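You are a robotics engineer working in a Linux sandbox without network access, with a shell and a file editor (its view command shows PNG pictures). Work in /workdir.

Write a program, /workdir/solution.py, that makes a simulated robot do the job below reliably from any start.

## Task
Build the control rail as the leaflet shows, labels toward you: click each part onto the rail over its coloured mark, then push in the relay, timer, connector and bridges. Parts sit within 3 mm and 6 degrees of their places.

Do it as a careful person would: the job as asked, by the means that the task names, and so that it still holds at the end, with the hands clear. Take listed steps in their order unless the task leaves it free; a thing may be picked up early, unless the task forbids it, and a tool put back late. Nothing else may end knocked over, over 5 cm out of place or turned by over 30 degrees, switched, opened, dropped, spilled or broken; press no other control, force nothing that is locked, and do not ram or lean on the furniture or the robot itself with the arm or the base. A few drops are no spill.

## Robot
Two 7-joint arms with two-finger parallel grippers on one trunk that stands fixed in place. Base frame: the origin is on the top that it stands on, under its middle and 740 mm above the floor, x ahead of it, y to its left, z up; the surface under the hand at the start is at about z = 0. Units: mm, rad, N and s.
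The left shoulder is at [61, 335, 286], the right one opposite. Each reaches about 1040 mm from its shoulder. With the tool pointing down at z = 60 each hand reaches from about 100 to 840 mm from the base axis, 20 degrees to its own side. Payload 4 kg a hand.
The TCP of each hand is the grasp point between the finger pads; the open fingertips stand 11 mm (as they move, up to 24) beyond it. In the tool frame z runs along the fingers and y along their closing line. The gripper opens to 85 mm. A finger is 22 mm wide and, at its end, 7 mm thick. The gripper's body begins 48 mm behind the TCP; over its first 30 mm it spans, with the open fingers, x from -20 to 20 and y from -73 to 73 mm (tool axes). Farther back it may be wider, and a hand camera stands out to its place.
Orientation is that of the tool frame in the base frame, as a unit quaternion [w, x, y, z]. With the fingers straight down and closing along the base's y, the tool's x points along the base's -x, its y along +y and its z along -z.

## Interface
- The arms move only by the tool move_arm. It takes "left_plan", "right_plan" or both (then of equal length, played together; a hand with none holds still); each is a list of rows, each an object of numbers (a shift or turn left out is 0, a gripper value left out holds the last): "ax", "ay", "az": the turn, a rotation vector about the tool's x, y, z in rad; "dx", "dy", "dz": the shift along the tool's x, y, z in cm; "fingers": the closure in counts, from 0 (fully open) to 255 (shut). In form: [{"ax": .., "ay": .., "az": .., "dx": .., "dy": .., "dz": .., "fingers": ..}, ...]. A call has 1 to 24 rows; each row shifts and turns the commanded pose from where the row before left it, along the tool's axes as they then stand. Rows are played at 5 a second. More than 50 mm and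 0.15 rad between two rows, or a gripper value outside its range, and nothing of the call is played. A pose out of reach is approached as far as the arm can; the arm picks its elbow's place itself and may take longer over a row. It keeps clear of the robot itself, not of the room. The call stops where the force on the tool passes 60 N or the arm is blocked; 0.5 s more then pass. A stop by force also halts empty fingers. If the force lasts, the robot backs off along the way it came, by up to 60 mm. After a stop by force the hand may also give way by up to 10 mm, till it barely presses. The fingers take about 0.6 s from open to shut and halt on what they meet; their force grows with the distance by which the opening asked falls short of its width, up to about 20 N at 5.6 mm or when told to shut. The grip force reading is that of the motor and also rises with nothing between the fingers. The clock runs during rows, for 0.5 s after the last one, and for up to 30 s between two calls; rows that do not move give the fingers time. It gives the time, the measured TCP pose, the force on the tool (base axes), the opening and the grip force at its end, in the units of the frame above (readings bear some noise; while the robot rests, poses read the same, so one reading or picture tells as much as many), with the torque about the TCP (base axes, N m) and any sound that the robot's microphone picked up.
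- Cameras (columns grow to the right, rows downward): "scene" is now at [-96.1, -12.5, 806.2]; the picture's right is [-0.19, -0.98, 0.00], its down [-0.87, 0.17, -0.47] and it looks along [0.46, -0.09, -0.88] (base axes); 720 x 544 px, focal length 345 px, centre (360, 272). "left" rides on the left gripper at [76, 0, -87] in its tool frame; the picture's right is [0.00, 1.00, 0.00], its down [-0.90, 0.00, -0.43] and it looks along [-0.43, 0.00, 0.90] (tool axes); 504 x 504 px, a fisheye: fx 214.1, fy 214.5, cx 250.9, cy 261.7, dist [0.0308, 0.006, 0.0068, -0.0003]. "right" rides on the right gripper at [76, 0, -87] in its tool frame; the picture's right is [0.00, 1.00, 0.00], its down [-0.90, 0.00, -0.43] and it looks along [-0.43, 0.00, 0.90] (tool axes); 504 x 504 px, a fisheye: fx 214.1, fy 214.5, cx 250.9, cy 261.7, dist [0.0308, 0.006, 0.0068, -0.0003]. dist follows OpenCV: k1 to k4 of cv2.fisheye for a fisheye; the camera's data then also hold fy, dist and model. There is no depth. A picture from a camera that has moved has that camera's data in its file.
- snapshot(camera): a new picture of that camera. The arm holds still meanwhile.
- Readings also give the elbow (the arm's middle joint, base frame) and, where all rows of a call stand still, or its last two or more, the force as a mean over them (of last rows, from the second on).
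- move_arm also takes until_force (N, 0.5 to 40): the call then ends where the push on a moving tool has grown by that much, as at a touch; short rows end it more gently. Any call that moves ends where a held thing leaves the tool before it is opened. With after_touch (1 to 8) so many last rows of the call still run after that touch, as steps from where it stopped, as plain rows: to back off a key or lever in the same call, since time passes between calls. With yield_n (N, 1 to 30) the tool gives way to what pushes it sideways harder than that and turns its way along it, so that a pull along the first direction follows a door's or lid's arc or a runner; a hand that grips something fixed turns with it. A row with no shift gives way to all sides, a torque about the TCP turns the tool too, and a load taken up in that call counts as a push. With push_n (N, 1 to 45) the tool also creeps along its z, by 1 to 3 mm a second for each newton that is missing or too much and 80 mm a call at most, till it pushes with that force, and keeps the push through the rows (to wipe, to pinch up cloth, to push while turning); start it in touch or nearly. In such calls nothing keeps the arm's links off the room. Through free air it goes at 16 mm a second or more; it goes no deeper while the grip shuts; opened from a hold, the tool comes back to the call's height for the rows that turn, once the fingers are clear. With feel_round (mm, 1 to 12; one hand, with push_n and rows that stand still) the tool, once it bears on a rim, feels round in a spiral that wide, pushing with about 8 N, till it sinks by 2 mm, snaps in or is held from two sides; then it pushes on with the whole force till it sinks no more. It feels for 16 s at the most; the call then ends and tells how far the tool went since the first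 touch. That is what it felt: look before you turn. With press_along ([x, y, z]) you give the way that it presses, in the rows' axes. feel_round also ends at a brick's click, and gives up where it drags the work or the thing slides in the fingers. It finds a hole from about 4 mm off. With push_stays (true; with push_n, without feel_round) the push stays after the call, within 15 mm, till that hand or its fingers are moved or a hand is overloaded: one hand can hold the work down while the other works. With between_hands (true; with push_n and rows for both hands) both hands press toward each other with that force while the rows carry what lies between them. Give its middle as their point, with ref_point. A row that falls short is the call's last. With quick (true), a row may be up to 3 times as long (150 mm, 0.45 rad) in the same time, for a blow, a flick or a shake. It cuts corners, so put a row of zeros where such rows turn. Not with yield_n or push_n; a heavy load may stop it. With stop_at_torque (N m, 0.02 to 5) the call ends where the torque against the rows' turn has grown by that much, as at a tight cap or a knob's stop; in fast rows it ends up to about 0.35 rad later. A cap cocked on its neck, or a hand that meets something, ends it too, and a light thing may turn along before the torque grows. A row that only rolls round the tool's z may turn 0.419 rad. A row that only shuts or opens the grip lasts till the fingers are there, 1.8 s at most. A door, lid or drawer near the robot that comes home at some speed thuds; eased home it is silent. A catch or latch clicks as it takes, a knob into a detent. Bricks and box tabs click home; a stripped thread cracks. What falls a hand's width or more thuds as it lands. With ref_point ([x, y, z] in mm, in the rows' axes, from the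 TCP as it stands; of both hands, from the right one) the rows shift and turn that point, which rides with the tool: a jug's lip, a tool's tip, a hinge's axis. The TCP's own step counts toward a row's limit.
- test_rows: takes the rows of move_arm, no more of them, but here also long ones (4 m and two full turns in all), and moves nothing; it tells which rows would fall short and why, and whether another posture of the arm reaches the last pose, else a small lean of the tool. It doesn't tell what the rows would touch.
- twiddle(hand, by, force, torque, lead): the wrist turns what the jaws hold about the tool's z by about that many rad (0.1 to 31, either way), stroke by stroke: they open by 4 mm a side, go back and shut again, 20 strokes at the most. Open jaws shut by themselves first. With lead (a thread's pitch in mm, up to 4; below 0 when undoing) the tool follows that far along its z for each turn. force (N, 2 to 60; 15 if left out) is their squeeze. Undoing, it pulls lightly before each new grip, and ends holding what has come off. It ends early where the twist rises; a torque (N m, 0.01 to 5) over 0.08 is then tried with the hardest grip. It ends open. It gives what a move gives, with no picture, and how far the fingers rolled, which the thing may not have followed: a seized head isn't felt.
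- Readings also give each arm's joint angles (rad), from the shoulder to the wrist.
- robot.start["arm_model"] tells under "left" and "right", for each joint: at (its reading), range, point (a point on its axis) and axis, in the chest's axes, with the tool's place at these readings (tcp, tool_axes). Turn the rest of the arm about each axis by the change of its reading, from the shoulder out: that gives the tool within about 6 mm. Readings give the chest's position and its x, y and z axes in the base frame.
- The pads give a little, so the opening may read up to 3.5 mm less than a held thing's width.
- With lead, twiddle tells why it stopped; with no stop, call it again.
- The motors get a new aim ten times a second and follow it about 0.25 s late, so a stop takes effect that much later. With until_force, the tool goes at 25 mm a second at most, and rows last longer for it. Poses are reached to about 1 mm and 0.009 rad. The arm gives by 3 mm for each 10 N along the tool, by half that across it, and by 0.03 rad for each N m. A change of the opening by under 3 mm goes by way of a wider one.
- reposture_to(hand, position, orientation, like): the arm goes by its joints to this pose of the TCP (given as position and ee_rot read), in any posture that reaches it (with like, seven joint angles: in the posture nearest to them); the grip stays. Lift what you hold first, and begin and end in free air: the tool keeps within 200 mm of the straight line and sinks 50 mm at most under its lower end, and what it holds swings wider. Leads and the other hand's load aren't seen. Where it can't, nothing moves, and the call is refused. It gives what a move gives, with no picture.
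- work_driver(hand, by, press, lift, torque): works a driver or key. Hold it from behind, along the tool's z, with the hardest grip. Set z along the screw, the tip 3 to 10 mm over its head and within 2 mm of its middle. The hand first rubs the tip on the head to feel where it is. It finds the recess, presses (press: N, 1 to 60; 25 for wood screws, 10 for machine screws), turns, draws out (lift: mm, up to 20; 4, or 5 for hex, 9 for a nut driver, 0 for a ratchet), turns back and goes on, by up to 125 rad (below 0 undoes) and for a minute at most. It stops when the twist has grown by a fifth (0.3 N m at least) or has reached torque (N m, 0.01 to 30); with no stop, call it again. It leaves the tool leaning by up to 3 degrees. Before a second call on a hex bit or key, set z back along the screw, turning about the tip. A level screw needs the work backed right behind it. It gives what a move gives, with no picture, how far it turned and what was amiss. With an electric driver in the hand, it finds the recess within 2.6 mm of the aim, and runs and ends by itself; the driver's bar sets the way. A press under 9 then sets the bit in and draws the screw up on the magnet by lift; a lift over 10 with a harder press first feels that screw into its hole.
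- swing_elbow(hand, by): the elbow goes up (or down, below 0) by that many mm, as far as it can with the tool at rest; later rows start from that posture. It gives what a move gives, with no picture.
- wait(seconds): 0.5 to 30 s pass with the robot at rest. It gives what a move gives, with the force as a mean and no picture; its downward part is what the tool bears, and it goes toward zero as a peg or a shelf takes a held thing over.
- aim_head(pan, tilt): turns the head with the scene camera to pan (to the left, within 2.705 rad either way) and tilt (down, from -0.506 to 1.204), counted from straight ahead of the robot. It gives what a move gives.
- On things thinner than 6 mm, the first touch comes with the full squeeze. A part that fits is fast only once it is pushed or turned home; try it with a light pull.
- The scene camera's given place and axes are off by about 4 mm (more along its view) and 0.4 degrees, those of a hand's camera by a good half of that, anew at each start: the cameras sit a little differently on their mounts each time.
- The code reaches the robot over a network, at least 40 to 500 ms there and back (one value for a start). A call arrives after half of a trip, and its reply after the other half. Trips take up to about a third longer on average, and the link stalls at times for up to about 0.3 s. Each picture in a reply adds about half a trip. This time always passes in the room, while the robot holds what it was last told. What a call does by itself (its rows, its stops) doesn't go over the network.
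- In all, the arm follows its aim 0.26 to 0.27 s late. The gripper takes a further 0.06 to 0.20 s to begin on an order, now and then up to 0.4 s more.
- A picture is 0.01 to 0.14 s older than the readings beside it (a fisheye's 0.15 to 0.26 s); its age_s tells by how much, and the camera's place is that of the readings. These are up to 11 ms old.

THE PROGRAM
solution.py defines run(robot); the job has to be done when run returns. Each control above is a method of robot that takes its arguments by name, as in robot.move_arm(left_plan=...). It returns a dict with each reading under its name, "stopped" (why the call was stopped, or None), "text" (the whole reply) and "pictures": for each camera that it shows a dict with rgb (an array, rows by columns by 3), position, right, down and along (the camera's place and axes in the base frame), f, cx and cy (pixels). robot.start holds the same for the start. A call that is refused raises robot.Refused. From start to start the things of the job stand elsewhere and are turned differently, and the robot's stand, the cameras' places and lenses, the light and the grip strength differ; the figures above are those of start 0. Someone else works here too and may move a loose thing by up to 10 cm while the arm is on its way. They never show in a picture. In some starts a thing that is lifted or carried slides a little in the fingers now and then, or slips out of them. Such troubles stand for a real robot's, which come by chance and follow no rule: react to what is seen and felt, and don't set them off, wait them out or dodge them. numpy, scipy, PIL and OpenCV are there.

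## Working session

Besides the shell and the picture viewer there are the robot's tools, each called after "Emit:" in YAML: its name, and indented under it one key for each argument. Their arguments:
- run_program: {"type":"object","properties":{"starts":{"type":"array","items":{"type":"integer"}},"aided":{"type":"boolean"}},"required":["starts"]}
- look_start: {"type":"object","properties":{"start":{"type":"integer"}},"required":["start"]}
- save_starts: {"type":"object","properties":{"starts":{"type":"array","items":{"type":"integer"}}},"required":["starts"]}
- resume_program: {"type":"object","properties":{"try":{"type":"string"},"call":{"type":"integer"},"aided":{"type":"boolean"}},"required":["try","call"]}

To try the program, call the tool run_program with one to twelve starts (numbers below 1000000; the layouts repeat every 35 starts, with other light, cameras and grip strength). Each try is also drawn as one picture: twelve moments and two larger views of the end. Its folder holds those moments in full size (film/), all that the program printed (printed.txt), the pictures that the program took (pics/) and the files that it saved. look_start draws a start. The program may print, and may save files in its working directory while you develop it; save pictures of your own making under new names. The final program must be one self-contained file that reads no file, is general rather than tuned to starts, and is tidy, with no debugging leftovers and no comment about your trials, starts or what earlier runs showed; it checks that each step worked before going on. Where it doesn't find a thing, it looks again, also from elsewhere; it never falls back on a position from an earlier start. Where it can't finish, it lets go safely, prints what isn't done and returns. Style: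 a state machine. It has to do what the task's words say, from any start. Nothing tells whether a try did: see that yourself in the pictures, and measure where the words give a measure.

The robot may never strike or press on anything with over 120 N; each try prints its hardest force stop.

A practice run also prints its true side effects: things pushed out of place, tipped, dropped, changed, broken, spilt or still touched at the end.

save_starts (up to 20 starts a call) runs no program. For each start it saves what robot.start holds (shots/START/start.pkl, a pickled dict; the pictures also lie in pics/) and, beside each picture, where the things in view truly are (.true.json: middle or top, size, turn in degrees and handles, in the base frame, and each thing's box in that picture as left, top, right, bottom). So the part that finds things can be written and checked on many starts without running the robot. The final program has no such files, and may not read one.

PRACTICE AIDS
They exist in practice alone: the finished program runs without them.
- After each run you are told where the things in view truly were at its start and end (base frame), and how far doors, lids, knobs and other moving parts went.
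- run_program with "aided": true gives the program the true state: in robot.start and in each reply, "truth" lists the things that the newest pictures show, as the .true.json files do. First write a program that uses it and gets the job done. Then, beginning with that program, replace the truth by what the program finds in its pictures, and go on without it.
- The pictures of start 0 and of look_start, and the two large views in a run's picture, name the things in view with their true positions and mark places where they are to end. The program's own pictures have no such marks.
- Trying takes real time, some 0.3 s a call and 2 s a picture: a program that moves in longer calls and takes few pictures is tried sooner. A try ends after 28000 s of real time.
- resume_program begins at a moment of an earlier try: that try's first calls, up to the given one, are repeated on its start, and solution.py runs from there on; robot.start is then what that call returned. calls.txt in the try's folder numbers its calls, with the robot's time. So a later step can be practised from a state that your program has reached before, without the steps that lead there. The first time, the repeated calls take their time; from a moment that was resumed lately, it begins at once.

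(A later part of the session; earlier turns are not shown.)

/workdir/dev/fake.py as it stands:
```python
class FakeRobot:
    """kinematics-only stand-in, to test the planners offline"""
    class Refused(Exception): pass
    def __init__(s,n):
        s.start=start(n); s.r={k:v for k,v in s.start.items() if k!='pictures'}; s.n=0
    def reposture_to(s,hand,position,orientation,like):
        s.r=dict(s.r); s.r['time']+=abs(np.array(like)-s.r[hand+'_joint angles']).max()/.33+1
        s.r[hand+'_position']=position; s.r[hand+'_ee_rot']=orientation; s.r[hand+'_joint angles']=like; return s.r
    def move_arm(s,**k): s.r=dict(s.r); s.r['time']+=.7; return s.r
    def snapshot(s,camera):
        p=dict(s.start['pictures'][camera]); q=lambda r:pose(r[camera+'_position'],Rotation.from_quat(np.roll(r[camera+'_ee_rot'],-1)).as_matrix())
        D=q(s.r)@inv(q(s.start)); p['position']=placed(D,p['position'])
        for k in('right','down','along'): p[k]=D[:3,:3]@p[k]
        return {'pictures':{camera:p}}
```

```bash
cd /workdir; cat dev/L; cat dev/dv.py; grep -n "SETBACK\|BUG\|REFUSED" runs/021_start54/log.txt | cut -c1-220
```

```text
#!/bin/bash
# L run a b
d=/workdir/runs/$1; [ -d $d ] || d=$(ls -d /workdir/runs/$1* | tail -1)
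awk -v a=$2 -v b=$3 '{ if ($1 ~ /^[0-9]+$/) n=$1; if (n>=a && n<=b) print }' $d/log.txt | sed 's/  */ /g; s/until_force/uf/; s/move //' | cut -c1-${4:-150}
import sys,glob,pickle,json,os,time
import numpy as np
np.set_printoptions(precision=2,suppress=True,linewidth=170)
sys.path.insert(0,'/workdir/dev')
import vt
from vt import sheet,gain
for f in sorted(glob.glob('/workdir/src/[a-y]_*.py')): exec(compile(open(f).read(),f,'exec'),globals())
def oldview(p,mount=np.eye(4)):
    c=vt.pk(p if p[0]=='/' else '/workdir/runs/'+p); v=View(c,mount,pose(c['tcp'],c['R']),c['gap']); v.c=c; return v
def crop(v,P,w,n=420,g=1.5):
    k=n/w; o=v.project(np.array(P,float))-w/2; M=np.float32([[k,0,-o[0]*k],[0,k,-o[1]*k]])
    im=cv2.warpAffine(v.rgb,M,(n,n),flags=cv2.INTER_CUBIC); fr=cv2.warpAffine(v.free*255,M,(n,n))>127
    im=(255*np.clip(im/255.*g,0,1)**.8).astype(np.uint8); im[~fr,2]=np.minimum(im[~fr,2].astype(int)+50,255)
    return im,(lambda uv:(uv-o)*k)
def over(v,things,P=None,w=None,n=420,g=1.5,blockers=(),text=None,flip=True):
    if not isinstance(things,list): things=[things]
    if P is None: P=things[0].middle
    if w is None: w=2.5*things[0].shape.radius*v.focal[0]/length(P-v.eye)
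    im,f=crop(v,P,w,n,g)
    for k,t in enumerate(things):
        i,px,nn=v.edges_of(t.shape,t.pose,list(blockers)+[o for o in things if o is not t])
        for p in f(px): cv2.circle(im,tuple(int(x*16) for x in p),14,[(255,0,255),(0,255,255),(0,255,0)][k%3],-1,cv2.LINE_AA,4)
    if flip and v.lens is not None: im=np.ascontiguousarray(im[::-1,::-1])
    if text: cv2.putText(im,text,(3,14),0,.45,(255,255,0),1,cv2.LINE_AA)
    return im
def truths(s):
    T={}
    for c in ['scene','left','right']:
        for t in json.load(open(f'/workdir/shots/{s%35}/pics/000_{c}.true.json'))['things']: T[(t['name'],tuple(t['centre']))]=t
    return list(T.values())
def start(s): return pickle.load(open('/workdir/shots/%d/start.pkl'%s,'rb'))
def mkview(c,mount=None):
    g=c['given']; p=dict(rgb=c['rgb'],position=g[:3,3],right=g[:3,0],down=g[:3,1],along=g[:3,2],f=c['focal'][0],fy=c['focal'][1],cx=c['centre'][0],cy=c['centre'][1],dist=c['lens'],model='fisheye')
    cols=[chain_of_balls((60,y,0),(60,y,285.7),51.,18.) for y in (330,-330)]
    v=View(p,inv(g)@c['pose'] if mount is None else mount,c['tool'],c['gap'],MAST+cols+[Balls(c['other'],c['other_r'])]); v.name=c['arm']; v.truth=c.get('truth'); v.c=c; return v
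def dataset(s):
    d='/workdir/data/%s/'%s; V=[mkview(pickle.load(open(f,'rb'))) for f in sorted(glob.glob(d+'v*.pkl'))]
    room=pickle.load(open(d+'room.pkl','rb')); T={}
    for v in V:
        for t in v.truth or []: T.setdefault((t['name'],tuple(np.round(np.array(t['centre'])/3))),t)
    return V,room,list(T.values())
LAY=sorted(int(x) for x in os.listdir('/workdir/data'))
def rect(v,T,w,h,res,z=0):
    P=placed(T,grid(np.arange(-w/2,w/2,res)+res/2,np.arange(-h/2,h/2,res)+res/2,z)); px=v.project(P).astype(np.float32)
    return np.ascontiguousarray(cv2.remap(v.rgb,px[...,0],px[...,1],cv2.INTER_CUBIC).transpose(1,0,2)[::-1])
def nearest(V,P,n=3):
    P=np.array(P,float); c=[v for v in V if v.shows(P+np.array([[0,0,0],[15,15,0],[-15,15,0],[15,-15,0],[-15,-15,0.]])).all()]
    return sorted(c,key=lambda v:length(v.eye-P)+length((v.eye-P)[:2]))[:n]
NAMES={'power supply':SUPPLY,'circuit breaker':BREAKER,'black relay socket':BLACK_SOCKET,'teal timer socket':TEAL_SOCKET,'grey rail terminal':GREY,'blue rail terminal':BLUE,'green rail terminal':GREEN,'end stop':END_STOP,'orange relay':RELAY,'yellow timer':TIMER,'green connector':CONNECTOR,'red bridge':RED_BRIDGE,'blue bridge':BLUE_BRIDGE}
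def true_part(t):
    k=NAMES.get(t['name'])
    if k is None: return None
    R=rot('z',t['yaw'])
    if t['tilt']>5: R=R@(rot('x',90) if k in BRIDGES else rot('y',90))
    return Part(k,pose(t['centre'],R)@pose((0,0,-t['size'][2]/2)))
def bench_of(s):
    V,room,T=dataset(s)
    if 'trays3' not in room:
        t0=time.time(); tr=fit_trays(room['trays'],V); room['trays3']=[(TRAYS.index(t.shape),t.pose) for t in tr]; pickle.dump(room,open('/workdir/data/%d/room.pkl'%s,'wb'))
        print(s,[(TRAYS.index(t.shape),(t.pose-room['board_right'])[:2,3].round(1),round(heading(t.pose[:3,1]),1)) for t in tr],'%.1f'%(time.time()-t0))
    b=Bench(room['table'],Thing(BOARD,room['board_right']),[Thing(TRAYS[k],t) for k,t in room['trays3']],room['leaflet'])
    for v in V: b.balance(v)
    return b,V,T
def match(p,T):
    c=[(length(np.array(t['centre'])-p.middle),t) for t in T if NAMES.get(t['name']) is p.kind]
    if not c: return 'new'
    d,t=min(c,key=lambda x:x[0]); q=true_part(t)
    a=min(angle_of(inv(q.pose)@p.pose@w) for w in p.kind.twins)
    return 'FALSE' if d>12 else 'ok' if d<2.5 and a<5 else 'off %.1f %.0f'%(d,a)
BY={k.name:k for k in KINDS}
def mkpart(x):
    p=Part(BY[x['kind']],x['pose']); p.score,p.support,p.step=x['score'],x['support'],x.get('step'); return p
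def mkbench(d):
    b=Bench(d['table'],Thing(BOARD,d['board']),[Thing(TRAYS[k],T) for k,T in d['trays']],d['leaflet'])
    b.loose,b.fitted,b.leads=[[mkpart(x) for x in d[k]] for k in('loose','fitted','leads')]; return b
def rdir(r): return r if '/' in str(r) else sorted(glob.glob('/workdir/runs/%s*'%r))[-1]
def rview(r,n):
    c=pickle.load(open(rdir(r)+'/v%03d.pkl'%n,'rb')); c['rgb']=cv2.imdecode(c['jpg'],1); v=mkview(c); v.bench=b=mkbench(c['job']); b.balance(v); v.state=c['state']
    x=c['job']['arms'][c['arm']]['load']; v.load=x and mkpart(x); v.held=x and Part(v.load.kind,v.tool@v.load.pose); return v
def rstate(r,n):
    d=pickle.load(open(rdir(r)+'/s%04d.pkl'%n,'rb')); b=mkbench(d); exec(open('/workdir/dev/fake.py').read(),globals()); rb=FakeRobot(0); rig=Rig(rb); rig.room=b.tall; rig.reading=rb.r
    for a in rig.arms:
        x=d['arms'][a.name]; a.load=x['load'] and mkpart(x['load']); a.width=x['width']; rb.r[a.name+'_joint angles']=x['joints']; rb.r[a.name+'_position']=x['tool'][:3,3]; rb.r[a.name+'_finger_gap']=x['gap']; rb.r[a.name+'_ee_rot']=np.roll(Rotation.from_matrix(x['tool'][:3,:3]).as_quat(),1)
    rig.snaps=99; j=Job(rb); j.rig=rig; j.bench=b; j.planner=Planner(rig,b); j.lookout=Lookout(rig,b); j.arm=[a for a in rig.arms if a.name==d['arm']][0] if d['arm'] else None; return j
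_sheet=sheet
def sheet(ims,cols,path='/workdir/v/a.png'): _sheet(ims,cols,path)
def view_at(r,call):
    r='/workdir/runs/'+r; best=None; n=0
    for l in open(r+'/log.txt'):
        w=l.split()
        if w and w[0].isdigit(): n=int(w[0])
        if n>call: break
        if w and w[0]=='view': best=int(w[1])
    return rview(r,best)
def show_pick(r,call,kind,w=200,n=400):
    v=view_at(r,call); b=v.bench; ray=v.tool[:3,3]+v.tool[:3,2]*70
    p=min([q for q in b.loose if q.kind is kind],key=lambda q:length(q.middle-ray)); m0=p.middle.copy(); ok=b.confirm(p,[v])
    t=min([t for t in v.truth if NAMES.get(t['name']) is kind] or [None],key=lambda t:t and length(np.array(t['centre'])-p.middle))
    print(r,call,ok,m0.round(1),p.middle.round(1),'axes z',p.pose[2,:3].round(2),'%.2f'%p.support,t and (t['centre'],t['tilt'],t['yaw']))
    return over(v,[p]+[x for x in b.trays+b.loose if x is not p and x.distance(p.middle[None])[0]<50],w=w,n=n)
def track(r,a,b,word):
    last=None
    for f in sorted(glob.glob('/workdir/runs/%s/v*.pkl'%r)):
        c=pickle.load(open(f,'rb'))
        if a<=c['call']<=b:
            x=sorted((t['centre'],t['tilt'],t['yaw']) for t in c['truth'] if word in t['name'])
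            if x!=last: print(' ',r[4:],c['call'],c['state'],f[-7:-4],str(x).replace('.0',''))
            last=x
91:SETBACK the right hand was stopped on its way up: stopped in row 4 (right hand): the held thing left the tool; the commanded pose is now the measured one
150:SETBACK the right hand was stopped on its way up: stopped in row 5 (right hand): the held thing left the tool; the commanded pose is now the measured one
410:SETBACK the grey terminal has slipped from the grip
755:SETBACK the green terminal has slid in the hand
835:SETBACK the left hand was stopped on its way up: stopped in row 3 (left hand): the held thing left the tool; the commanded pose is now the measured one
872:SETBACK the left arm was stopped: stopped (left hand): the held thing left the tool; the commanded pose is now the measured one
1041:SETBACK the green terminal is not where it was
```

```bash
cd /workdir; sed -n '/^plan power/,$p' runs/021_start63/log.txt | cut -c1-230 | head -150
```

```text
plan power supply cpu 29
approach power supply cpu 29
   66 148s repo r   [ 292.9 -521.7  166.9] F [-0.6 -0.5  0.3] g 84.9 0.0 
   67 152s repo r   [ 437.4 -240.2  109.8] F [-0.3 -0.1  0.1] g 84.9 0.1 
   68 152s move r 1x[0.0 0.0 0.0]  [ 437.3 -240.5  110.1] F [-0.8  0.3 -0.1] g 84.9 0.1 
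   view 22 right
grasp power supply cpu 29
   PICK [ 437. -241.   28.] up 0 right carry tip [-0.  0. 32.] w 56 71 lean 0 cost 1.9 seen 0.58 315
   70 155s move r 2x[1.0 0.5 31.2] f42 {'until_force': 8} [ 436.8 -241.6   77.4] F [ 0.2  0.6 -0.9] g 71.1 0.0 
   71 156s move r 1x[-0.1 0.2 -1.1]  [ 436.8 -241.6   79.1] F [-0.5  0.9  0.3] g 71.1 0.0 
   72 157s move r 5x[-0.0 0.1 12.1] {'until_force': 6} [ 437.2 -241.3   67.5] F [ 0.9 -0.7  0.3] g 71.1 0.0 
   73 159s move r 5x[0.3 0.6 12.6] {'until_force': 6} [ 435.4 -242.3   55. ] F [ 0.2  0.  -0.6] g 71.1 0.1 
   74 160s move r 1x[-1.0 -1.0 3.1]  [ 437.  -241.    51.7] F [ 0.   0.4 -0.6] g 71.1 0.0 
   75 162s move r 1x[0.0 0.0 0.0] f255  [ 437.1 -240.9   52. ] F [-1.2  0.2  0.1] g 56.2 39.7 
   view 23 right
   HELD power supply grasp v 23 across -0.6 rot -0.2 slip 0.7/-1.0 sup 0.55 true [-0.5  0.1 -0.1] tilt 0
   77 164s move r 4x[0.1 0.0 -22.0]  [ 437.6 -240.3   74. ] F [-0.5 -0.7 -1. ] g 56.2 39.8 
   78 165s move r 5x[0.4 0.0 -77.0]  [ 437.2 -240.3  151.9] F [-0.7  0.2 -0.9] g 56.2 39.6 
carry power supply cpu 30
   79 172s repo r   [ 332.5 -104.6  151.5] F [-0.3 -0.8  0.6] g 0.0 32.1 stopped (right hand): the held thing left the tool; the commanded pose is now the measured one
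SETBACK the right arm was stopped: stopped (right hand): the held thing left the tool; the commanded pose is now the measured one
recover power supply cpu 30
   80 173s move r 1x[0.0 0.0 0.0] f255  [ 332.5 -104.7  151.4] F [-0.9 -1.1 -0.3] g 0.0 32.8 
   81 175s move r 1x[0.0 0.0 0.0] f219  [ 332.6 -104.7  151.4] F [ 0.1 -0.1  0.3] g 11.8 0.0 
search power supply cpu 30
   82 176s move r 1x[0.0 0.0 0.0] f0  [ 332.5 -104.7  151.3] F [-0.1 -0.5  0.1] g 84.8 0.1 
   83 178s repo r   [ 368.7 -138.6  170.3] F [ 0.5 -0.4  0.6] g 84.8 0.0 
   84 179s move r 1x[0.0 0.0 0.0]  [ 368.5 -138.5  170.2] F [ 0.6 -0.2  0.3] g 84.8 0.1 
   view 24 right
   86 181s repo r   [ 293.1 -145.2  170.1] F [-0.2 -0.1  0.1] g 84.8 0.0 
   87 182s move r 1x[0.0 0.0 0.0]  [ 293.5 -145.1  170. ] F [ 0.6 -0.2  0.6] g 84.8 0.1 
   view 25 right
   89 184s repo r   [ 285.4 -213.4  169.9] F [ 0.  -0.5 -0.3] g 84.8 0.0 
   90 184s move r 1x[0.0 0.0 0.0]  [ 285.4 -213.   169.7] F [ 0.8  0.8 -0.5] g 84.8 0.1 
   view 26 right
   92 191s repo l   [304.1  39.9 169.8] F [-0.1  0.6 -0.1] g 85.3 0.1 
   93 192s move l 1x[0.0 0.0 0.0]  [304.1  39.9 170. ] F [ 0.4 -0.4  0.8] g 85.3 0.0 
   view 27 left
plan power supply cpu 42
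approach power supply cpu 45
   95 210s repo l   [280.4 117.2 266. ] F [-0.2  0.5 -0.5] g 85.3 0.0 
   96 216s repo l   [466.6 -95.1 115.7] F [-0.2 -0.3 -0.8] g 85.3 0.1 
   97 217s move l 1x[0.0 0.0 0.0]  [466.6 -95.1 115.8] F [ 0.  -0.3 -0.2] g 85.3 0.0 
   view 28 left
grasp power supply cpu 46
   PICK [ 461. -109.   29.] up 179 left set_down tip [-3.3  0.  23.5] w 56 71 lean 45 cost 13.6 seen 0.57 238
   99 219s move l 2x[-24.0 0.5 21.5] f42 {'until_force': 8} [467.8 -93.   83.4] F [-0.5 -0.5 -0.4] g 71.3 0.0 
   100 220s move l 4x[-7.5 -0.1 7.8] {'until_force': 6} [467.9 -92.8  72.7] F [ 1.1 -0.5  0.6] g 71.3 0.1 
   101 222s move l 4x[-7.3 -0.4 8.0] {'until_force': 6} [468.1 -94.   61.9] F [ 0.2  0.  -0.5] g 71.3 0.1 
   102 223s move l 4x[-7.9 0.1 7.4] {'until_force': 6} [468.5 -94.   51.1] F [0.2 0.3 0. ] g 71.3 0.1 
   103 224s move l 1x[-2.3 0.2 2.0]  [468.8 -92.9  48.3] F [-0.3 -0.1  1.4] g 71.3 0.1 
   104 225s move l 1x[0.4 -0.1 0.6]  [468.8 -93.9  48. ] F [ 0.4 -0.3 -0.5] g 71.3 0.0 
   105 227s move l 1x[0.0 0.0 0.0] f255  [469.  -93.9  47.9] F [0.2 0.  0.1] g 56.6 39.6 
   106 228s move l 4x[15.4 -0.0 -15.7]  [468.5 -94.1  69.9] F [-1.2  0.2 -0.1] g 56.6 39.8 
   107 230s move l 5x[53.6 0.0 -54.6]  [466.9 -93.1 146.4] F [-0.5  1.1 -1.3] g 56.6 40.1 
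set_down power supply cpu 46
   108 235s repo r   [ 391.5 -470.5  291.1] F [-0.2 -0.3  0.5] g 84.8 0.0 
   109 239s repo l   [ 352.2 -174.7  461.4] F [ 0.7  0.4 -1.1] g 56.6 39.5 
   110 246s repo l   [ 161.1 -138.1  135.9] F [ 0.   0.5 -1.4] g 56.6 39.8 
   111 250s move l 3x[60.7 0.3 60.5] {'until_force': 5} [ 161.1 -138.6   50.9] F [ 0.3  0.3 -0.9] g 56.6 40.0 
   112 253s move l 20x[17.0 -0.1 17.0] {'until_force': 2.5} [ 160.9 -139.    38.9] F [-0.1  0.   0.8] g 56.6 39.8 stopped in row 13 (left hand): the force on the tool changed by as much as was asked; the commanded pose now lies on
   113 255s move l 1x[0.0 0.0 0.0] f49  [ 161.  -139.1   38.9] F [ 0.  -0.1 -0.1] g 68.3 0.0 
   114 256s move l 4x[-15.6 -0.0 -15.5]  [ 161.1 -138.4   60.9] F [-0.1  0.8 -0.2] g 68.3 0.0 
   115 258s move l 4x[-40.9 -0.0 -40.9]  [ 161.4 -137.2  118.7] F [-0.2  0.4 -0.2] g 68.3 0.1 
plan power supply cpu 48
approach power supply cpu 50
   116 261s move l 1x[0.0 0.0 0.0] f0  [ 161.5 -137.2  118.4] F [-0.5 -0.7  0.1] g 85.3 0.0 
   117 266s repo l   [ 44.5  23.7 265.6] F [0.6 0.4 0.9] g 85.3 0.2 
   118 268s repo l   [  9.3 210.9 393.2] F [-0.7 -0.1  0.1] g 85.3 0.0 
   119 271s repo l   [-152.   107.6  265. ] F [ 0.  -0.4  0. ] g 85.3 0.0 
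   120 273s repo l   [-263.6  -10.3  223.8] F [ 0.2  0.8 -0.5] g 85.3 0.1 
   121 276s repo l   [ -41.1 -165.6  323.5] F [ 1.   0.3 -0.6] g 85.3 0.2 
   122 278s repo l   [ 120.1 -139.   113.5] F [-0.2 -0.8  0.1] g 85.3 0.0 
   123 279s move l 1x[0.0 0.0 0.0]  [ 119.9 -139.3  114. ] F [0.3 0.2 0.2] g 85.3 0.0 
   view 29 left
plan power supply cpu 52
approach power supply cpu 53
   125 282s repo l   [ 118.8 -140.2  113.6] F [-0.3  0.   0. ] g 85.3 0.0 
   126 283s move l 1x[0.0 0.0 0.0]  [ 118.7 -140.3  113.7] F [0.6 0.4 1.1] g 85.3 0.0 
   view 30 left
grasp power supply cpu 54
   PICK [ 141. -140.   20.] up 90 left set_down tip [ 4.8 -0.  33.4] w 56 71 lean 60 cost 6.3 seen 0.66 200
   128 286s move l 2x[-43.1 -0.1 24.5] f42 {'until_force': 8} [ 118.2 -140.4   63.9] F [ 0.3  0.  -0.5] g 71.2 0.1 
   129 288s move l 5x[-11.4 -0.1 6.6] {'until_force': 6} [ 118.2 -140.4   50.9] F [-0.3 -0.3  0.1] g 71.2 0.1 
   130 290s move l 5x[-11.5 -0.2 6.7] {'until_force': 6} [ 117.9 -139.7   37.4] F [-0.8 -0.8 -1.4] g 71.2 0.0 
   131 290s move l 1x[-2.3 0.5 1.7]  [ 118.3 -140.2   35.3] F [ 1.1 -0.4 -0.2] g 71.2 0.1 
   132 292s move l 1x[0.0 0.0 0.0] f255  [ 118.4 -140.2   35.4] F [-0.2 -0.6 -0.1] g 56.2 39.7 
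   133 294s move l 4x[19.1 0.0 -11.0]  [ 118.7 -140.5   57.3] F [ 0.   0.2 -1.4] g 56.2 39.5 
   134 295s move l 5x[66.8 0.0 -38.7]  [ 118.8 -140.8  134.6] F [-0.2 -0.3 -0.7] g 56.2 39.6 
set_down power supply cpu 54
SETBACK the left arm finds no way to [199. -89. 149.]
recover power supply cpu 56
   135 299s move l 1x[0.0 0.0 0.0] f255  [ 118.8 -140.8  134.3] F [ 0.3  1.  -1.4] g 56.2 39.8 
set_down power supply cpu 56
   136 302s repo r   [ 391.6 -470.1  290.9] F [-0.5  0.7 -0.4] g 84.8 0.0 
SETBACK the left arm finds no way to [529. 203. 149.]
recover power supply cpu 59
   137 303s move l 1x[0.0 0.0 0.0] f255  [ 118.8 -140.8  134.3] F [ 0.4 -0.5 -1.6] g 56.2 39.8 
set_down power supply cpu 59
   138 306s repo r   [ 391.6 -470.1  290.9] F [ 0.  -0.1  0. ] g 84.8 0.1 
SETBACK the left arm finds no way to [399. 297. 149.]
recover power supply cpu 61
   139 307s move l 1x[0.0 0.0 0.0] f255  [ 118.8 -140.8  134.3] F [-0.4  0.1 -0.7] g 56.2 39.3 
set_down power supply cpu 61
   140 310s repo r   [ 391.6 -470.1  290.8] F [0.3 0.  0.7] g 84.8 0.0 
SETBACK the left arm finds no way to [474. 282. 149.]
recover power supply cpu 63
   141 311s move l 1x[0.0 0.0 0.0] f255  [ 118.8 -140.8  134.3] F [-0.9 -1.1 -1.1] g 56.2 40.2 
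set_down power supply cpu 63
   142 314s repo r   [ 391.6 -470.1  290.8] F [ 0.4  0.5 -0.4] g 84.8 0.1 
SETBACK the left arm finds no way to [459. 327. 149.]
recover power supply cpu 66
   143 316s move l 1x[0.0 0.0 0.0] f255  [ 118.8 -140.8  134.3] F [-0.2  0.1 -0.5] g 56.2 39.4 
set_down power supply cpu 66
   144 318s repo r   [ 391.6 -470.1  290.7] F [ 0.3 -0.3 -0.5] g 84.8 0.1 
SETBACK the left arm finds no way to [399. 357. 149.]
recover power supply cpu 68
   145 320s move l 1x[0.0 0.0 0.0] f255  [ 118.8 -140.8  134.3] F [-0.8 -0.2 -1.9] g 56.2 39.8 
set_down power supply cpu 68
   146 322s repo r   [ 391.6 -470.1  290.7] F [-0.9 -0.1  0.6] g 84.8 0.0 
SETBACK the left arm finds no way to [529. 353. 149.]
recover power supply cpu 70
   147 324s move l 1x[0.0 0.0 0.0] f255  [ 118.8 -140.8  134.3] F [ 0.4  0.  -0.5] g 56.2 39.8 
set_down power supply cpu 70
   148 326s repo r   [ 391.6 -470.1  290.7] F [-0.1  0.8 -0.3] g 84.8 0.0 
SETBACK the left arm finds no way to [459. 387. 149.]
recover power supply cpu 73
   149 328s move l 1x[0.0 0.0 0.0] f255  [ 118.8 -140.8  134.3] F [-0.6 -0.1 -1.4] g 56.2 39.2 
set_down power supply cpu 73
SETBACK the left arm finds no way to [384. 402. 149.]
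recover power supply cpu 75
   150 331s move l 1x[0.0 0.0 0.0] f255  [ 118.8 -140.8  134.3] F [ 0.   0.5 -1.1] g 56.2 40.1 
set_down power supply cpu 75
   151 333s repo r   [ 391.6 -470.1  290.6] F [ 0.1 -0.1 -0.3] g 84.8 0.0 
SETBACK the left arm finds no way to [578. 357. 149.]
recover power supply cpu 77
   152 335s move l 1x[0.0 0.0 0.0] f255  [ 118.8 -140.8  134.3] F [ 1.  -0.9 -0.8] g 56.2 39.6 
set_down power supply cpu 77
   153 338s repo r   [ 310.4 -589.   290.3] F [-0.2  0.3  0.5] g 84.8 0.1 
SETBACK the left arm finds no way to [199. -44. 149.]
recover power supply cpu 79
   154 340s move l 1x[0.0 0.0 0.0] f255  [ 118.8 -140.9  134.3] F [-0.6  0.2 -1.4] g 56.2 39.4 
set_down power supply cpu 79
   155 343s repo r   [ 310.8 -588.5  290.3] F [ 0.2 -0.1 -0.6] g 84.8 0.1 
SETBACK the left arm finds no way to [529. 413. 149.]
recover power supply cpu 82
   156 344s move l 1x[0.0 0.0 0.0] f255  [ 118.8 -140.8  134.3] F [-0.1  0.  -1.7] g 56.2 39.8 
set_down power supply cpu 82
   157 347s repo r   [ 310.8 -588.5  290.2] F [-1.1  0.   1.6] g 84.8 0.0 
SETBACK the left arm finds no way to [608. 417. 149.]
```

```bash
cd /workdir; dev/L 021_start54 570 670 170
```

```text
 570 1002s l 5x[0.0 -0.0 -77.4] [484. 134.7 156.6] F [-0.8 0.2 0.1] g 36.0 27.0 
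carry green terminal cpu 92
 571 1011s repo l [ 310. -260.1 155.3] F [-0.8 0.2 -1.1] g 36.0 27.0 
 572 1012s l 1x[0.0 0.0 0.0] [ 310.1 -260.1 155. ] F [ 0.6 0.2 -0.1] g 36.0 26.5 
 view 95 left
 HELD green terminal carry v 95 across -0.1 rot -0.5 slip 0.2/1.0 sup 0.38 true [-0.9 -0.1 2.3] tilt 1
 574 1014s l 1x[-1.4 -0.0 22.2] {'uf': 6} [ 310.8 -261.3 133.2] F [ 0.9 0.2 -0.2] g 36.0 26.8 
 575 1016s l 1x[-1.6 -0.7 22.7] {'uf': 6} [ 309.2 -262.7 110.2] F [ 0.4 0.8 -0.2] g 36.0 27.2 
 576 1017s l 1x[-1.3 0.9 21.9] {'uf': 6} [ 310.2 -264.2 88.9] F [-0.4 -0.8 -1.1] g 36.0 27.2 
 577 1018s l 1x[0.0 0.0 0.0] [ 310.1 -264.1 89.3] F [ 0.1 -0.4 0.1] g 36.0 26.3 
insert green terminal cpu 93
 view 96 left
 HELD green terminal insert v 96 across -1.2 rot -1.9 slip 1.9/2.7 sup 0.34 true [ 0. -0.2 2.6] tilt 1
SETBACK the green terminal has slid in the hand
recover green terminal cpu 93
 579 1020s l 1x[0.0 0.0 0.0] f255 [ 310.1 -264.1 89.2] F [-0.2 -0.4 0.1] g 36.0 26.5 
 580 1021s l 4x[0.1 0.0 -22.0] [ 310.3 -265.6 111.2] F [-0.5 -1.1 0.5] g 36.0 26.0 
 581 1023s l 4x[0.1 0.0 -44.4] [ 310. -265.8 155.9] F [ 0.4 -0.7 0.3] g 36.0 26.6 
set_down green terminal cpu 93
 582 1027s repo l [458.8 84.9 224.3] F [0.4 0.2 0.5] g 36.0 27.2 
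 583 1028s repo l [518.2 167.4 155.2] F [-0.3 0.1 -0.5] g 36.0 26.5 
 584 1032s l 3x[0.3 -0.8 85.6] {'uf': 5} [515.7 166.2 69.6] F [ 0.3 -0.7 -0.2] g 36.0 27.2 
 585 1035s l 20x[-0.1 0.1 24.0] {'uf': 2.5} [517.3 165.9 59.8] F [0.9 0.9 0.1] g 36.0 26.8 stopped in row 10 (left hand): the force on the tool changed by as much as was 
 586 1036s l 1x[0.0 0.0 0.0] f111 [517.2 166. 59.8] F [-0.1 0.6 -1.2] g 47.8 0.0 
 587 1038s l 4x[0.1 -0.0 -22.0] [516.4 166.5 82.2] F [ 0.3 0.7 -0.5] g 47.8 0.0 
 588 1039s l 3x[0.1 0.0 -38.4] [517.1 167. 120.5] F [ 0.1 0.6 -0.5] g 47.8 0.1 
plan green terminal cpu 94
approach green terminal cpu 96
 589 1042s l 1x[0.0 0.0 0.0] f0 [517.1 167.1 120.2] F [ 0. 0. -0.1] g 84.7 0.1 
 590 1043s repo l [516.4 165.7 109.9] F [-1.2 0.6 -0.3] g 84.7 0.0 
 591 1044s l 1x[0.0 0.0 0.0] [516.8 165.5 110.4] F [ 0.7 -0.3 0.5] g 84.7 0.0 
 view 97 left
grasp green terminal cpu 96
 PICK [512. 171. 23.] up 0 left carry tip [ 8. 0. 33.] w 36 51 lean 0 cost 2.3 seen 0.62 262
 593 1047s l 2x[-0.7 0.8 36.7] f102 {'uf': 8} [516.6 166.4 72.4] F [0.2 0.3 0.7] g 50.6 0.0 
 594 1048s l 1x[-1.2 0.2 -1.0] [518.3 164.7 74.6] F [ 0.8 -0.1 0. ] g 50.6 0.1 
 595 1050s l 6x[0.8 0.3 15.4] {'uf': 6} [518.9 166.2 59.1] F [-0.1 0.5 0.1] g 50.6 0.2 
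 596 1051s l 1x[0.2 -1.2 2.9] [518.1 165.3 56.2] F [-0.8 -0.2 -0.6] g 50.6 0.1 
 597 1053s l 1x[0.0 0.0 0.0] f255 [518. 165.4 56.5] F [-0.4 -0.9 0.3] g 36.0 26.4 
 view 98 left
 HELD green terminal grasp v 98 across -0.2 rot -0.2 slip 0.3/-1.0 sup 0.55 true [ 0. -0.2 -0.1] tilt 0
 599 1055s l 4x[-0.3 -0.0 -22.0] [517.2 165.8 77.4] F [ 0.7 0. -0.1] g 36.0 26.6 
 600 1057s l 5x[-0.8 -0.0 -78.2] [520.1 165.2 156.2] F [ 0.3 -0.3 -0.5] g 36.0 27.0 
carry green terminal cpu 96
 601 1058s repo l [455.4 77.8 224.5] F [ 0.3 -0.7 -0.2] g 36.0 26.2 
 602 1061s repo l [ 310.3 -260.3 155.2] F [ 0.9 0.2 -0.2] g 36.0 26.9 
 603 1062s l 1x[0.0 0.0 0.0] [ 310.3 -260.2 155.3] F [-1. 0.6 0.3] g 36.0 26.4 
 view 99 left
 HELD green terminal carry v 99 across 0.3 rot -1.1 slip 0.6/0.8 sup 0.58 true [ 0.1 -0.3 -0.3] tilt 0
 605 1064s l 1x[-1.1 -0.1 22.4] {'uf': 6} [ 310.5 -261.2 133.7] F [ 0.4 -0.4 0. ] g 36.0 26.4 
 606 1066s l 1x[-1.5 -0.5 23.2] {'uf': 6} [ 310.1 -263.3 110.1] F [ 0.1 -0.4 0.1] g 36.0 27.4 
 607 1068s l 1x[-1.0 -0.2 21.9] {'uf': 6} [ 310.5 -264. 88. ] F [-0.6 -0.4 -0.1] g 36.0 26.7 
 608 1068s l 1x[0.0 0.0 0.0] [ 310. -264.1 88.2] F [-0.1 0.4 0.3] g 36.0 26.9 
insert green terminal cpu 96
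 view 100 left
 HELD green terminal insert v 100 across 0.1 rot -1.2 slip 0.5/0.7 sup 0.55 true [ 0. 0.1 -0.4] tilt 0
 610 1070s l 1x[2.5 0.5 4.0] [ 310.5 -261.8 83.4] F [0.3 0.4 0.1] g 36.0 27.0 
 611 1072s l 4x[0.0 0.0 0.0] [ 310.3 -261.8 83.8] F [0.2 0.5 0.1] g 36.0 27.0 
 612 1073s l 3x[0.9 0.1 2.0] [ 310.2 -261.2 82.4] F [ 0.1 0.2 -0.3] g 36.0 26.3 
 613 1075s l 3x[0.5 0.2 2.0] [ 310.7 -260.6 80.1] F [ 0.4 -0.2 0. ] g 36.0 27.0 
 614 1076s l 3x[0.0 -0.0 2.0] [ 310.3 -260.9 78.2] F [-0.6 -1.1 0.1] g 36.0 27.1 
 615 1077s l 3x[0.0 -0.0 2.0] [ 310.6 -261.1 75.9] F [-0.3 -0.8 0. ] g 36.0 26.4 
 616 1079s l 3x[0.5 -0.1 2.0] [ 310.3 -260.9 74.6] F [ 0.3 -2.4 -0.8] g 36.0 26.5 
 617 1080s l 3x[0.0 -0.0 2.0] [ 310. -260.7 72.2] F [-0.8 -2.8 0.6] g 36.0 26.1 
 618 1082s l 3x[-0.3 -0.1 2.0] [ 310.4 -260.9 71. ] F [-0.3 -1. 2.9] g 36.0 26.5 
 619 1083s l 3x[0.0 0.0 2.0] [ 309.9 -261.1 70.2] F [ 0.2 -1.9 3.1] g 36.0 27.0 heard: snap
 620 1084s l 3x[0.0 0.0 2.0] [ 309.9 -261.1 70.2] F [-1.7 1.6 7.9] g 36.0 26.9 
 621 1085s l 1x[0.1 -0.2 -3.1] [ 309.8 -261.1 70.2] F [ 0.6 -2.9 2.5] g 36.0 26.5 
 PRESS green terminal left True snap 1 pops 0 [ 0.7 -0.7 0. ]
release green terminal cpu 96
 622 1087s l 1x[0.0 0.0 0.0] f129 [ 310. -260.2 69.1] F [ 0.4 -0.4 0. ] g 41.7 0.1 
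 623 1088s l 4x[-0.2 0.0 -22.0] [ 309.5 -260.1 91.8] F [-0.1 -0.1 1. ] g 41.7 0.0 
 624 1090s l 3x[-0.3 0.0 -29.8] [ 310.9 -260.8 120.7] F [0.6 0. 0.4] g 41.7 0.1 
 625 1091s l 1x[0.0 0.0 0.0] f0 [ 311.1 -260.7 120.7] F [-0.1 0.3 0.4] g 85.3 0.1 
verify green terminal cpu 96
 view 101 left
 FIT green terminal tool -0.0 seen -0.0 true [-0.1 -0.3 0.4]
plan green terminal cpu 97
approach green terminal cpu 98
 627 1102s repo l [433.1 -55.5 109.8] F [ 0.7 -0.2 -0.4] g 85.3 0.1 
 628 1103s l 1x[0.0 0.0 0.0] [433.1 -55.6 110. ] F [-0.4 -1.3 0.3] g 85.3 0.0 
 view 102 left
grasp green terminal cpu 98
 PICK [439. -62. 23.] up 0 left carry tip [ 8. 0. 33.] w 36 51 lean 0 cost 2.4 seen 0.63 257
 630 1106s l 2x[0.1 -0.7 36.3] f102 {'uf': 8} [433.6 -55.8 72.7] F [-0.2 1. -0.4] g 50.9 0.1 
 631 1108s l 5x[-0.3 -0.4 13.5] {'uf': 6} [433.7 -55.5 59.5] F [-0.5 -0.3 -0.1] g 50.9 0.0 
 632 1109s l 1x[-0.1 -0.1 3.3] [434.4 -54.6 57.3] F [ 0. -0.1 0.6] g 50.9 0.0 
 633 1110s l 1x[0.1 0.7 0.8] [434.4 -55.8 55.9] F [-0.4 -0.2 0.4] g 50.9 0.0 
 634 1112s l 1x[0.0 0.0 0.0] f255 [434.4 -55.9 56.1] F [0.2 0. 0. ] g 36.0 27.1 
 view 103 left
 HELD green terminal grasp v 103 across -0.2 rot 0.1 slip 0.3/-1.0 sup 0.59 true [-0.3 -0.5 -0.1] tilt 0
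 636 1114s l 4x[-0.0 -0.0 -22.0] [433.4 -55.5 78.4] F [ 0.1 -0.1 0.3] g 35.4 0.0 
 637 1115s l 5x[-0.1 -0.0 -76.7] [434.3 -55.9 97.7] F [-0.3 -0.4 1.9] g 0.0 16.2 stopped in row 3 (left hand): the held thing left the tool; the commanded pose is now the
SETBACK the left hand was stopped on its way up: stopped in row 3 (left hand): the held thing left the tool; the commanded pose is now the measured one
recover green terminal cpu 98
 638 1116s l 1x[0.0 0.0 0.0] f255 [433.6 -55.4 95.8] F [ 0. 0.1 -0.9] g 0.0 15.8 
 639 1117s l 1x[0.0 0.0 0.0] f219 [433.6 -55.4 95.8] F [ 0.1 -0.5 -0.5] g 12.0 0.0 
 640 1119s l 4x[-0.1 -0.0 -22.0] [433.5 -55. 117.9] F [ 0.2 -1. -0.1] g 12.0 0.0 
 641 1120s l 2x[-0.0 -0.0 -5.7] [433.3 -54.9 122.8] F [ 1.1 -0.1 0.7] g 12.0 0.1 
search green terminal cpu 98
 642 1123s repo l [212.6 173.5 301.8] F [ 0. 0.6 -0.1] g 12.0 0.1 
 643 1128s repo r [391.6 -78.5 169.4] F [0.1 1. 0.1] g 85.3 0.1 
 644 1129s r 1x[0.0 0.0 0.0] [391.7 -78.8 169.6] F [ 0.1 -0.4 -0.3] g 85.3 0.1 
 view 104 right
 646 1131s repo r [ 385.6 -150.2 170.9] F [ 0.7 -0.3 -0.3] g 85.3 0.1 
 647 1132s r 1x[0.0 0.0 0.0] [ 385.8 -149.5 170.2] F [0.2 1.1 0.9] g 85.3 0.0 
 view 105 right
 649 1134s repo r [316.4 -84.3 169.7] F [-0.6 0.5 0.1] g 85.3 0.1 
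 650 1135s r 1x[0.0 0.0 0.0] [316.7 -84.4 169.6] F [0.4 0. 0.9] g 85.3 0.0 
 view 106 right
plan green terminal cpu 99
approach green terminal cpu 100
 652 1138s l 1x[0.0 0.0 0.0] f0 [212.8 173.3 301.8] F [1. 0.5 0.8] g 84.8 0.1 
 653 1141s repo r [ 278.4 -330. 302.2] F [ 0. 0.6 -0.2] g 85.3 0.1 
 654 1150s repo l [430.2 -57.2 109.8] F [-0.3 -0.5 0.7] g 84.8 0.0 
 655 1152s l 1x[0.0 0.0 0.0] [430.4 -57.1 109.8] F [-0.6 -0.1 0.9] g 84.8 0.0 
 view 107 left
grasp green terminal cpu 100
 PICK [437. -63. 23.] up 0 left carry tip [ 8. -0. 33.] w 36 51 lean 0 cost 2.8 seen 0.61 281
 657 1154s l 2x[-0.3 0.9 36.1] f102 {'uf': 8} [430.8 -56.5 73.8] F [ 0.7 0.7 -1.1] g 50.9 0.0 
 658 1156s l 5x[-0.5 0.2 14.6] {'uf': 6} [431. -57.1 59.5] F [ 0. 0.4 -0.1] g 50.9 0.1 
 659 1157s l 1x[0.1 0.5 3.3] [431.4 -56. 56.1] F [ 0.9 -0.6 0.7] g 50.9 0.1 
 660 1159s l 1x[0.0 0.0 0.0] f255 [431.5 -56. 56.6] F [ 0.3 -0.9 1.2] g 35.9 27.0 
 view 108 left
 HELD green terminal grasp v 108 across -0.3 rot -0.9 slip 0.6/-1.0 sup 0.53 true [ 0.3 -0.1 -0.1] tilt 0
 662 1161s l 4x[0.1 0.0 -22.0] [431.3 -57. 77.8] F [ 0.4 -0.5 0.2] g 35.9 26.9 
 663 1163s l 5x[0.3 -0.0 -77.9] [430.7 -57.5 155.8] F [0.1 0.4 0.4] g 35.9 27.0 
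carry green terminal cpu 100
 664 1166s repo r [ 310.9 -588.9 290.6] F [ 0.8 0. -0.7] g 85.3 0.0 
 665 1169s repo l [188. 42. 263.6] F [ 0.1 0.5 -0.5] g 0.0 19.5 heard: thud, thud, thud | stopped (left hand): the held thing left the tool; the commanded pose is now the
SETBACK the left arm was stopped: stopped (left hand): the held thing left the tool; the commanded pose is now the measured one
recover green terminal cpu 101
 666 1170s l 1x[0.0 0.0 0.0] f255 [188.2 41.7 263.7] F [ 0.3 -0.3 0.8] g 0.0 19.7 
 667 1171s l 1x[0.0 0.0 0.0] f219 [188.2 41.8 263.6] F [ 0.8 -0.4 -0.2] g 12.1 0.0 
search green terminal cpu 101
 668 1173s l 1x[0.0 0.0 0.0] f0 [188.1 41.8 263.5] F [-0.5 -0.7 0.2] g 85.2 0.0 
 669 1180s repo l [177. 62.7 169.6] F [ 0.1 -0.2 -0.6] g 85.2 0.1 
 670 1181s l 1x[0.0 0.0 0.0] [177.1 62.5 169.8] F [0.1 0. 0.6] g 85.2 0.0 
 view 109 left
```

```bash
cd /workdir; grep -n "PICK\|SETBACK\|^[a-z_]* red bridge" runs/021_start41/log.txt | awk -F: '$1>1300' | cut -c1-190 | grep -v "^[0-9]*:\(plan\|approach\|grasp\|set_down\)" | head -70
```

```text
1322:   PICK [524. 201.  11.] up 90 left set_down tip [ 9.5 -0.  10. ] w 9 24 lean 0 cost 12.2 seen 0.61 62
1345:   PICK [584. 200.  11.] up 90 left set_down tip [ 9.5 -0.  10. ] w 9 24 lean 0 cost 12.2 seen 0.61 71
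1354:SETBACK the left hand was stopped on its way up: stopped in row 5 (left hand): the held thing left the tool; the commanded pose is now the measured one
1355:recover red bridge cpu 330
1358:search red bridge cpu 330
1378:   PICK [594. 119.  11.] up 90 left set_down tip [ 9.5  0.  10. ] w 9 24 lean 0 cost 12.3 seen 0.70 102
1402:   PICK [511. 246.  11.] up 90 right set_down tip [6.8 0.  7.9] w 9 24 lean 15 cost 12.4 seen 0.68 95
1425:   PICK [ 598. -504.   11.] up 90 right set_down tip [ 9.5  0.  10. ] w 9 24 lean 0 cost 12.2 seen 0.63 94
1451:   PICK [283. 290.  11.] up 90 right set_down tip [6.8 0.  7.9] w 9 24 lean 15 cost 12.4 seen 0.64 87
1474:   PICK [ 209. -623.   11.] up 90 right set_down tip [6.8 0.  7.9] w 9 24 lean 15 cost 12.3 seen 0.62 56
1497:   PICK [ 506. -597.   11.] up 90 right set_down tip [ 9.5  0.  10. ] w 9 24 lean 0 cost 12.2 seen 0.70 91
1520:   PICK [ 315. -639.   11.] up 90 right set_down tip [ 9.5  0.  10. ] w 9 24 lean 0 cost 12.2 seen 0.67 88
1544:   PICK [ 373. -639.   11.] up 90 right set_down tip [ 9.5  0.  10. ] w 9 24 lean 0 cost 12.2 seen 0.68 88
1566:   PICK [ 464. -625.   11.] up 90 right set_down tip [ 9.5  0.  10. ] w 9 24 lean 0 cost 12.2 seen 0.65 89
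1588:   PICK [ 584. -564.   11.] up 90 right set_down tip [6.8 0.  7.9] w 9 24 lean 15 cost 12.4 seen 0.61 73
1611:   PICK [ 149. -638.   11.] up 90 right set_down tip [6.8 0.  7.9] w 9 24 lean 15 cost 12.4 seen 0.64 59
1636:   PICK [ 554. -624.   11.] up 90 right set_down tip [ 9.5  0.  10. ] w 9 24 lean 0 cost 12.2 seen 0.66 92
1660:   PICK [ 614. -609.   11.] up 90 right set_down tip [ 9.5  0.  10. ] w 9 24 lean 0 cost 12.2 seen 0.68 96
1684:   PICK [ 254. -655.   11.] up 90 right set_down tip [ 9.5  0.  10. ] w 9 24 lean 0 cost 12.3 seen 0.63 74
1707:   PICK [181.  81.  11.] up 90 right set_down tip [ 9.5  0.  10. ] w 9 24 lean 0 cost 12.3 seen 0.65 76
1733:   PICK [ 508. -656.   11.] up 90 right set_down tip [ 9.5  0.  10. ] w 9 24 lean 0 cost 12.2 seen 0.58 84
1757:   PICK [ 629. -550.   11.] up 90 right set_down tip [ 9.5  0.  10. ] w 9 24 lean 0 cost 12.2 seen 0.60 76
1782:   PICK [195.  22.  11.] up 90 right set_down tip [ 9.5  0.  10. ] w 9 24 lean 0 cost 12.2 seen 0.63 85
1805:   PICK [179. 186.  11.] up 90 right set_down tip [ 9.5  0.  10. ] w 9 24 lean 0 cost 12.3 seen 0.60 72
1830:   PICK [ 269. -609.   11.] up 90 right set_down tip [ 9.5  0.  10. ] w 9 24 lean 0 cost 12.3 seen 0.56 78
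1854:   PICK [239. 276.  11.] up 90 right set_down tip [ 9.5  0.  10. ] w 9 24 lean 0 cost 12.1 seen 0.63 85
1866:SETBACK the red bridge has slipped from the grip
1867:recover red bridge cpu 770
1870:search red bridge cpu 770
1886:let_go red bridge cpu 771
1887:report red bridge cpu 771
```

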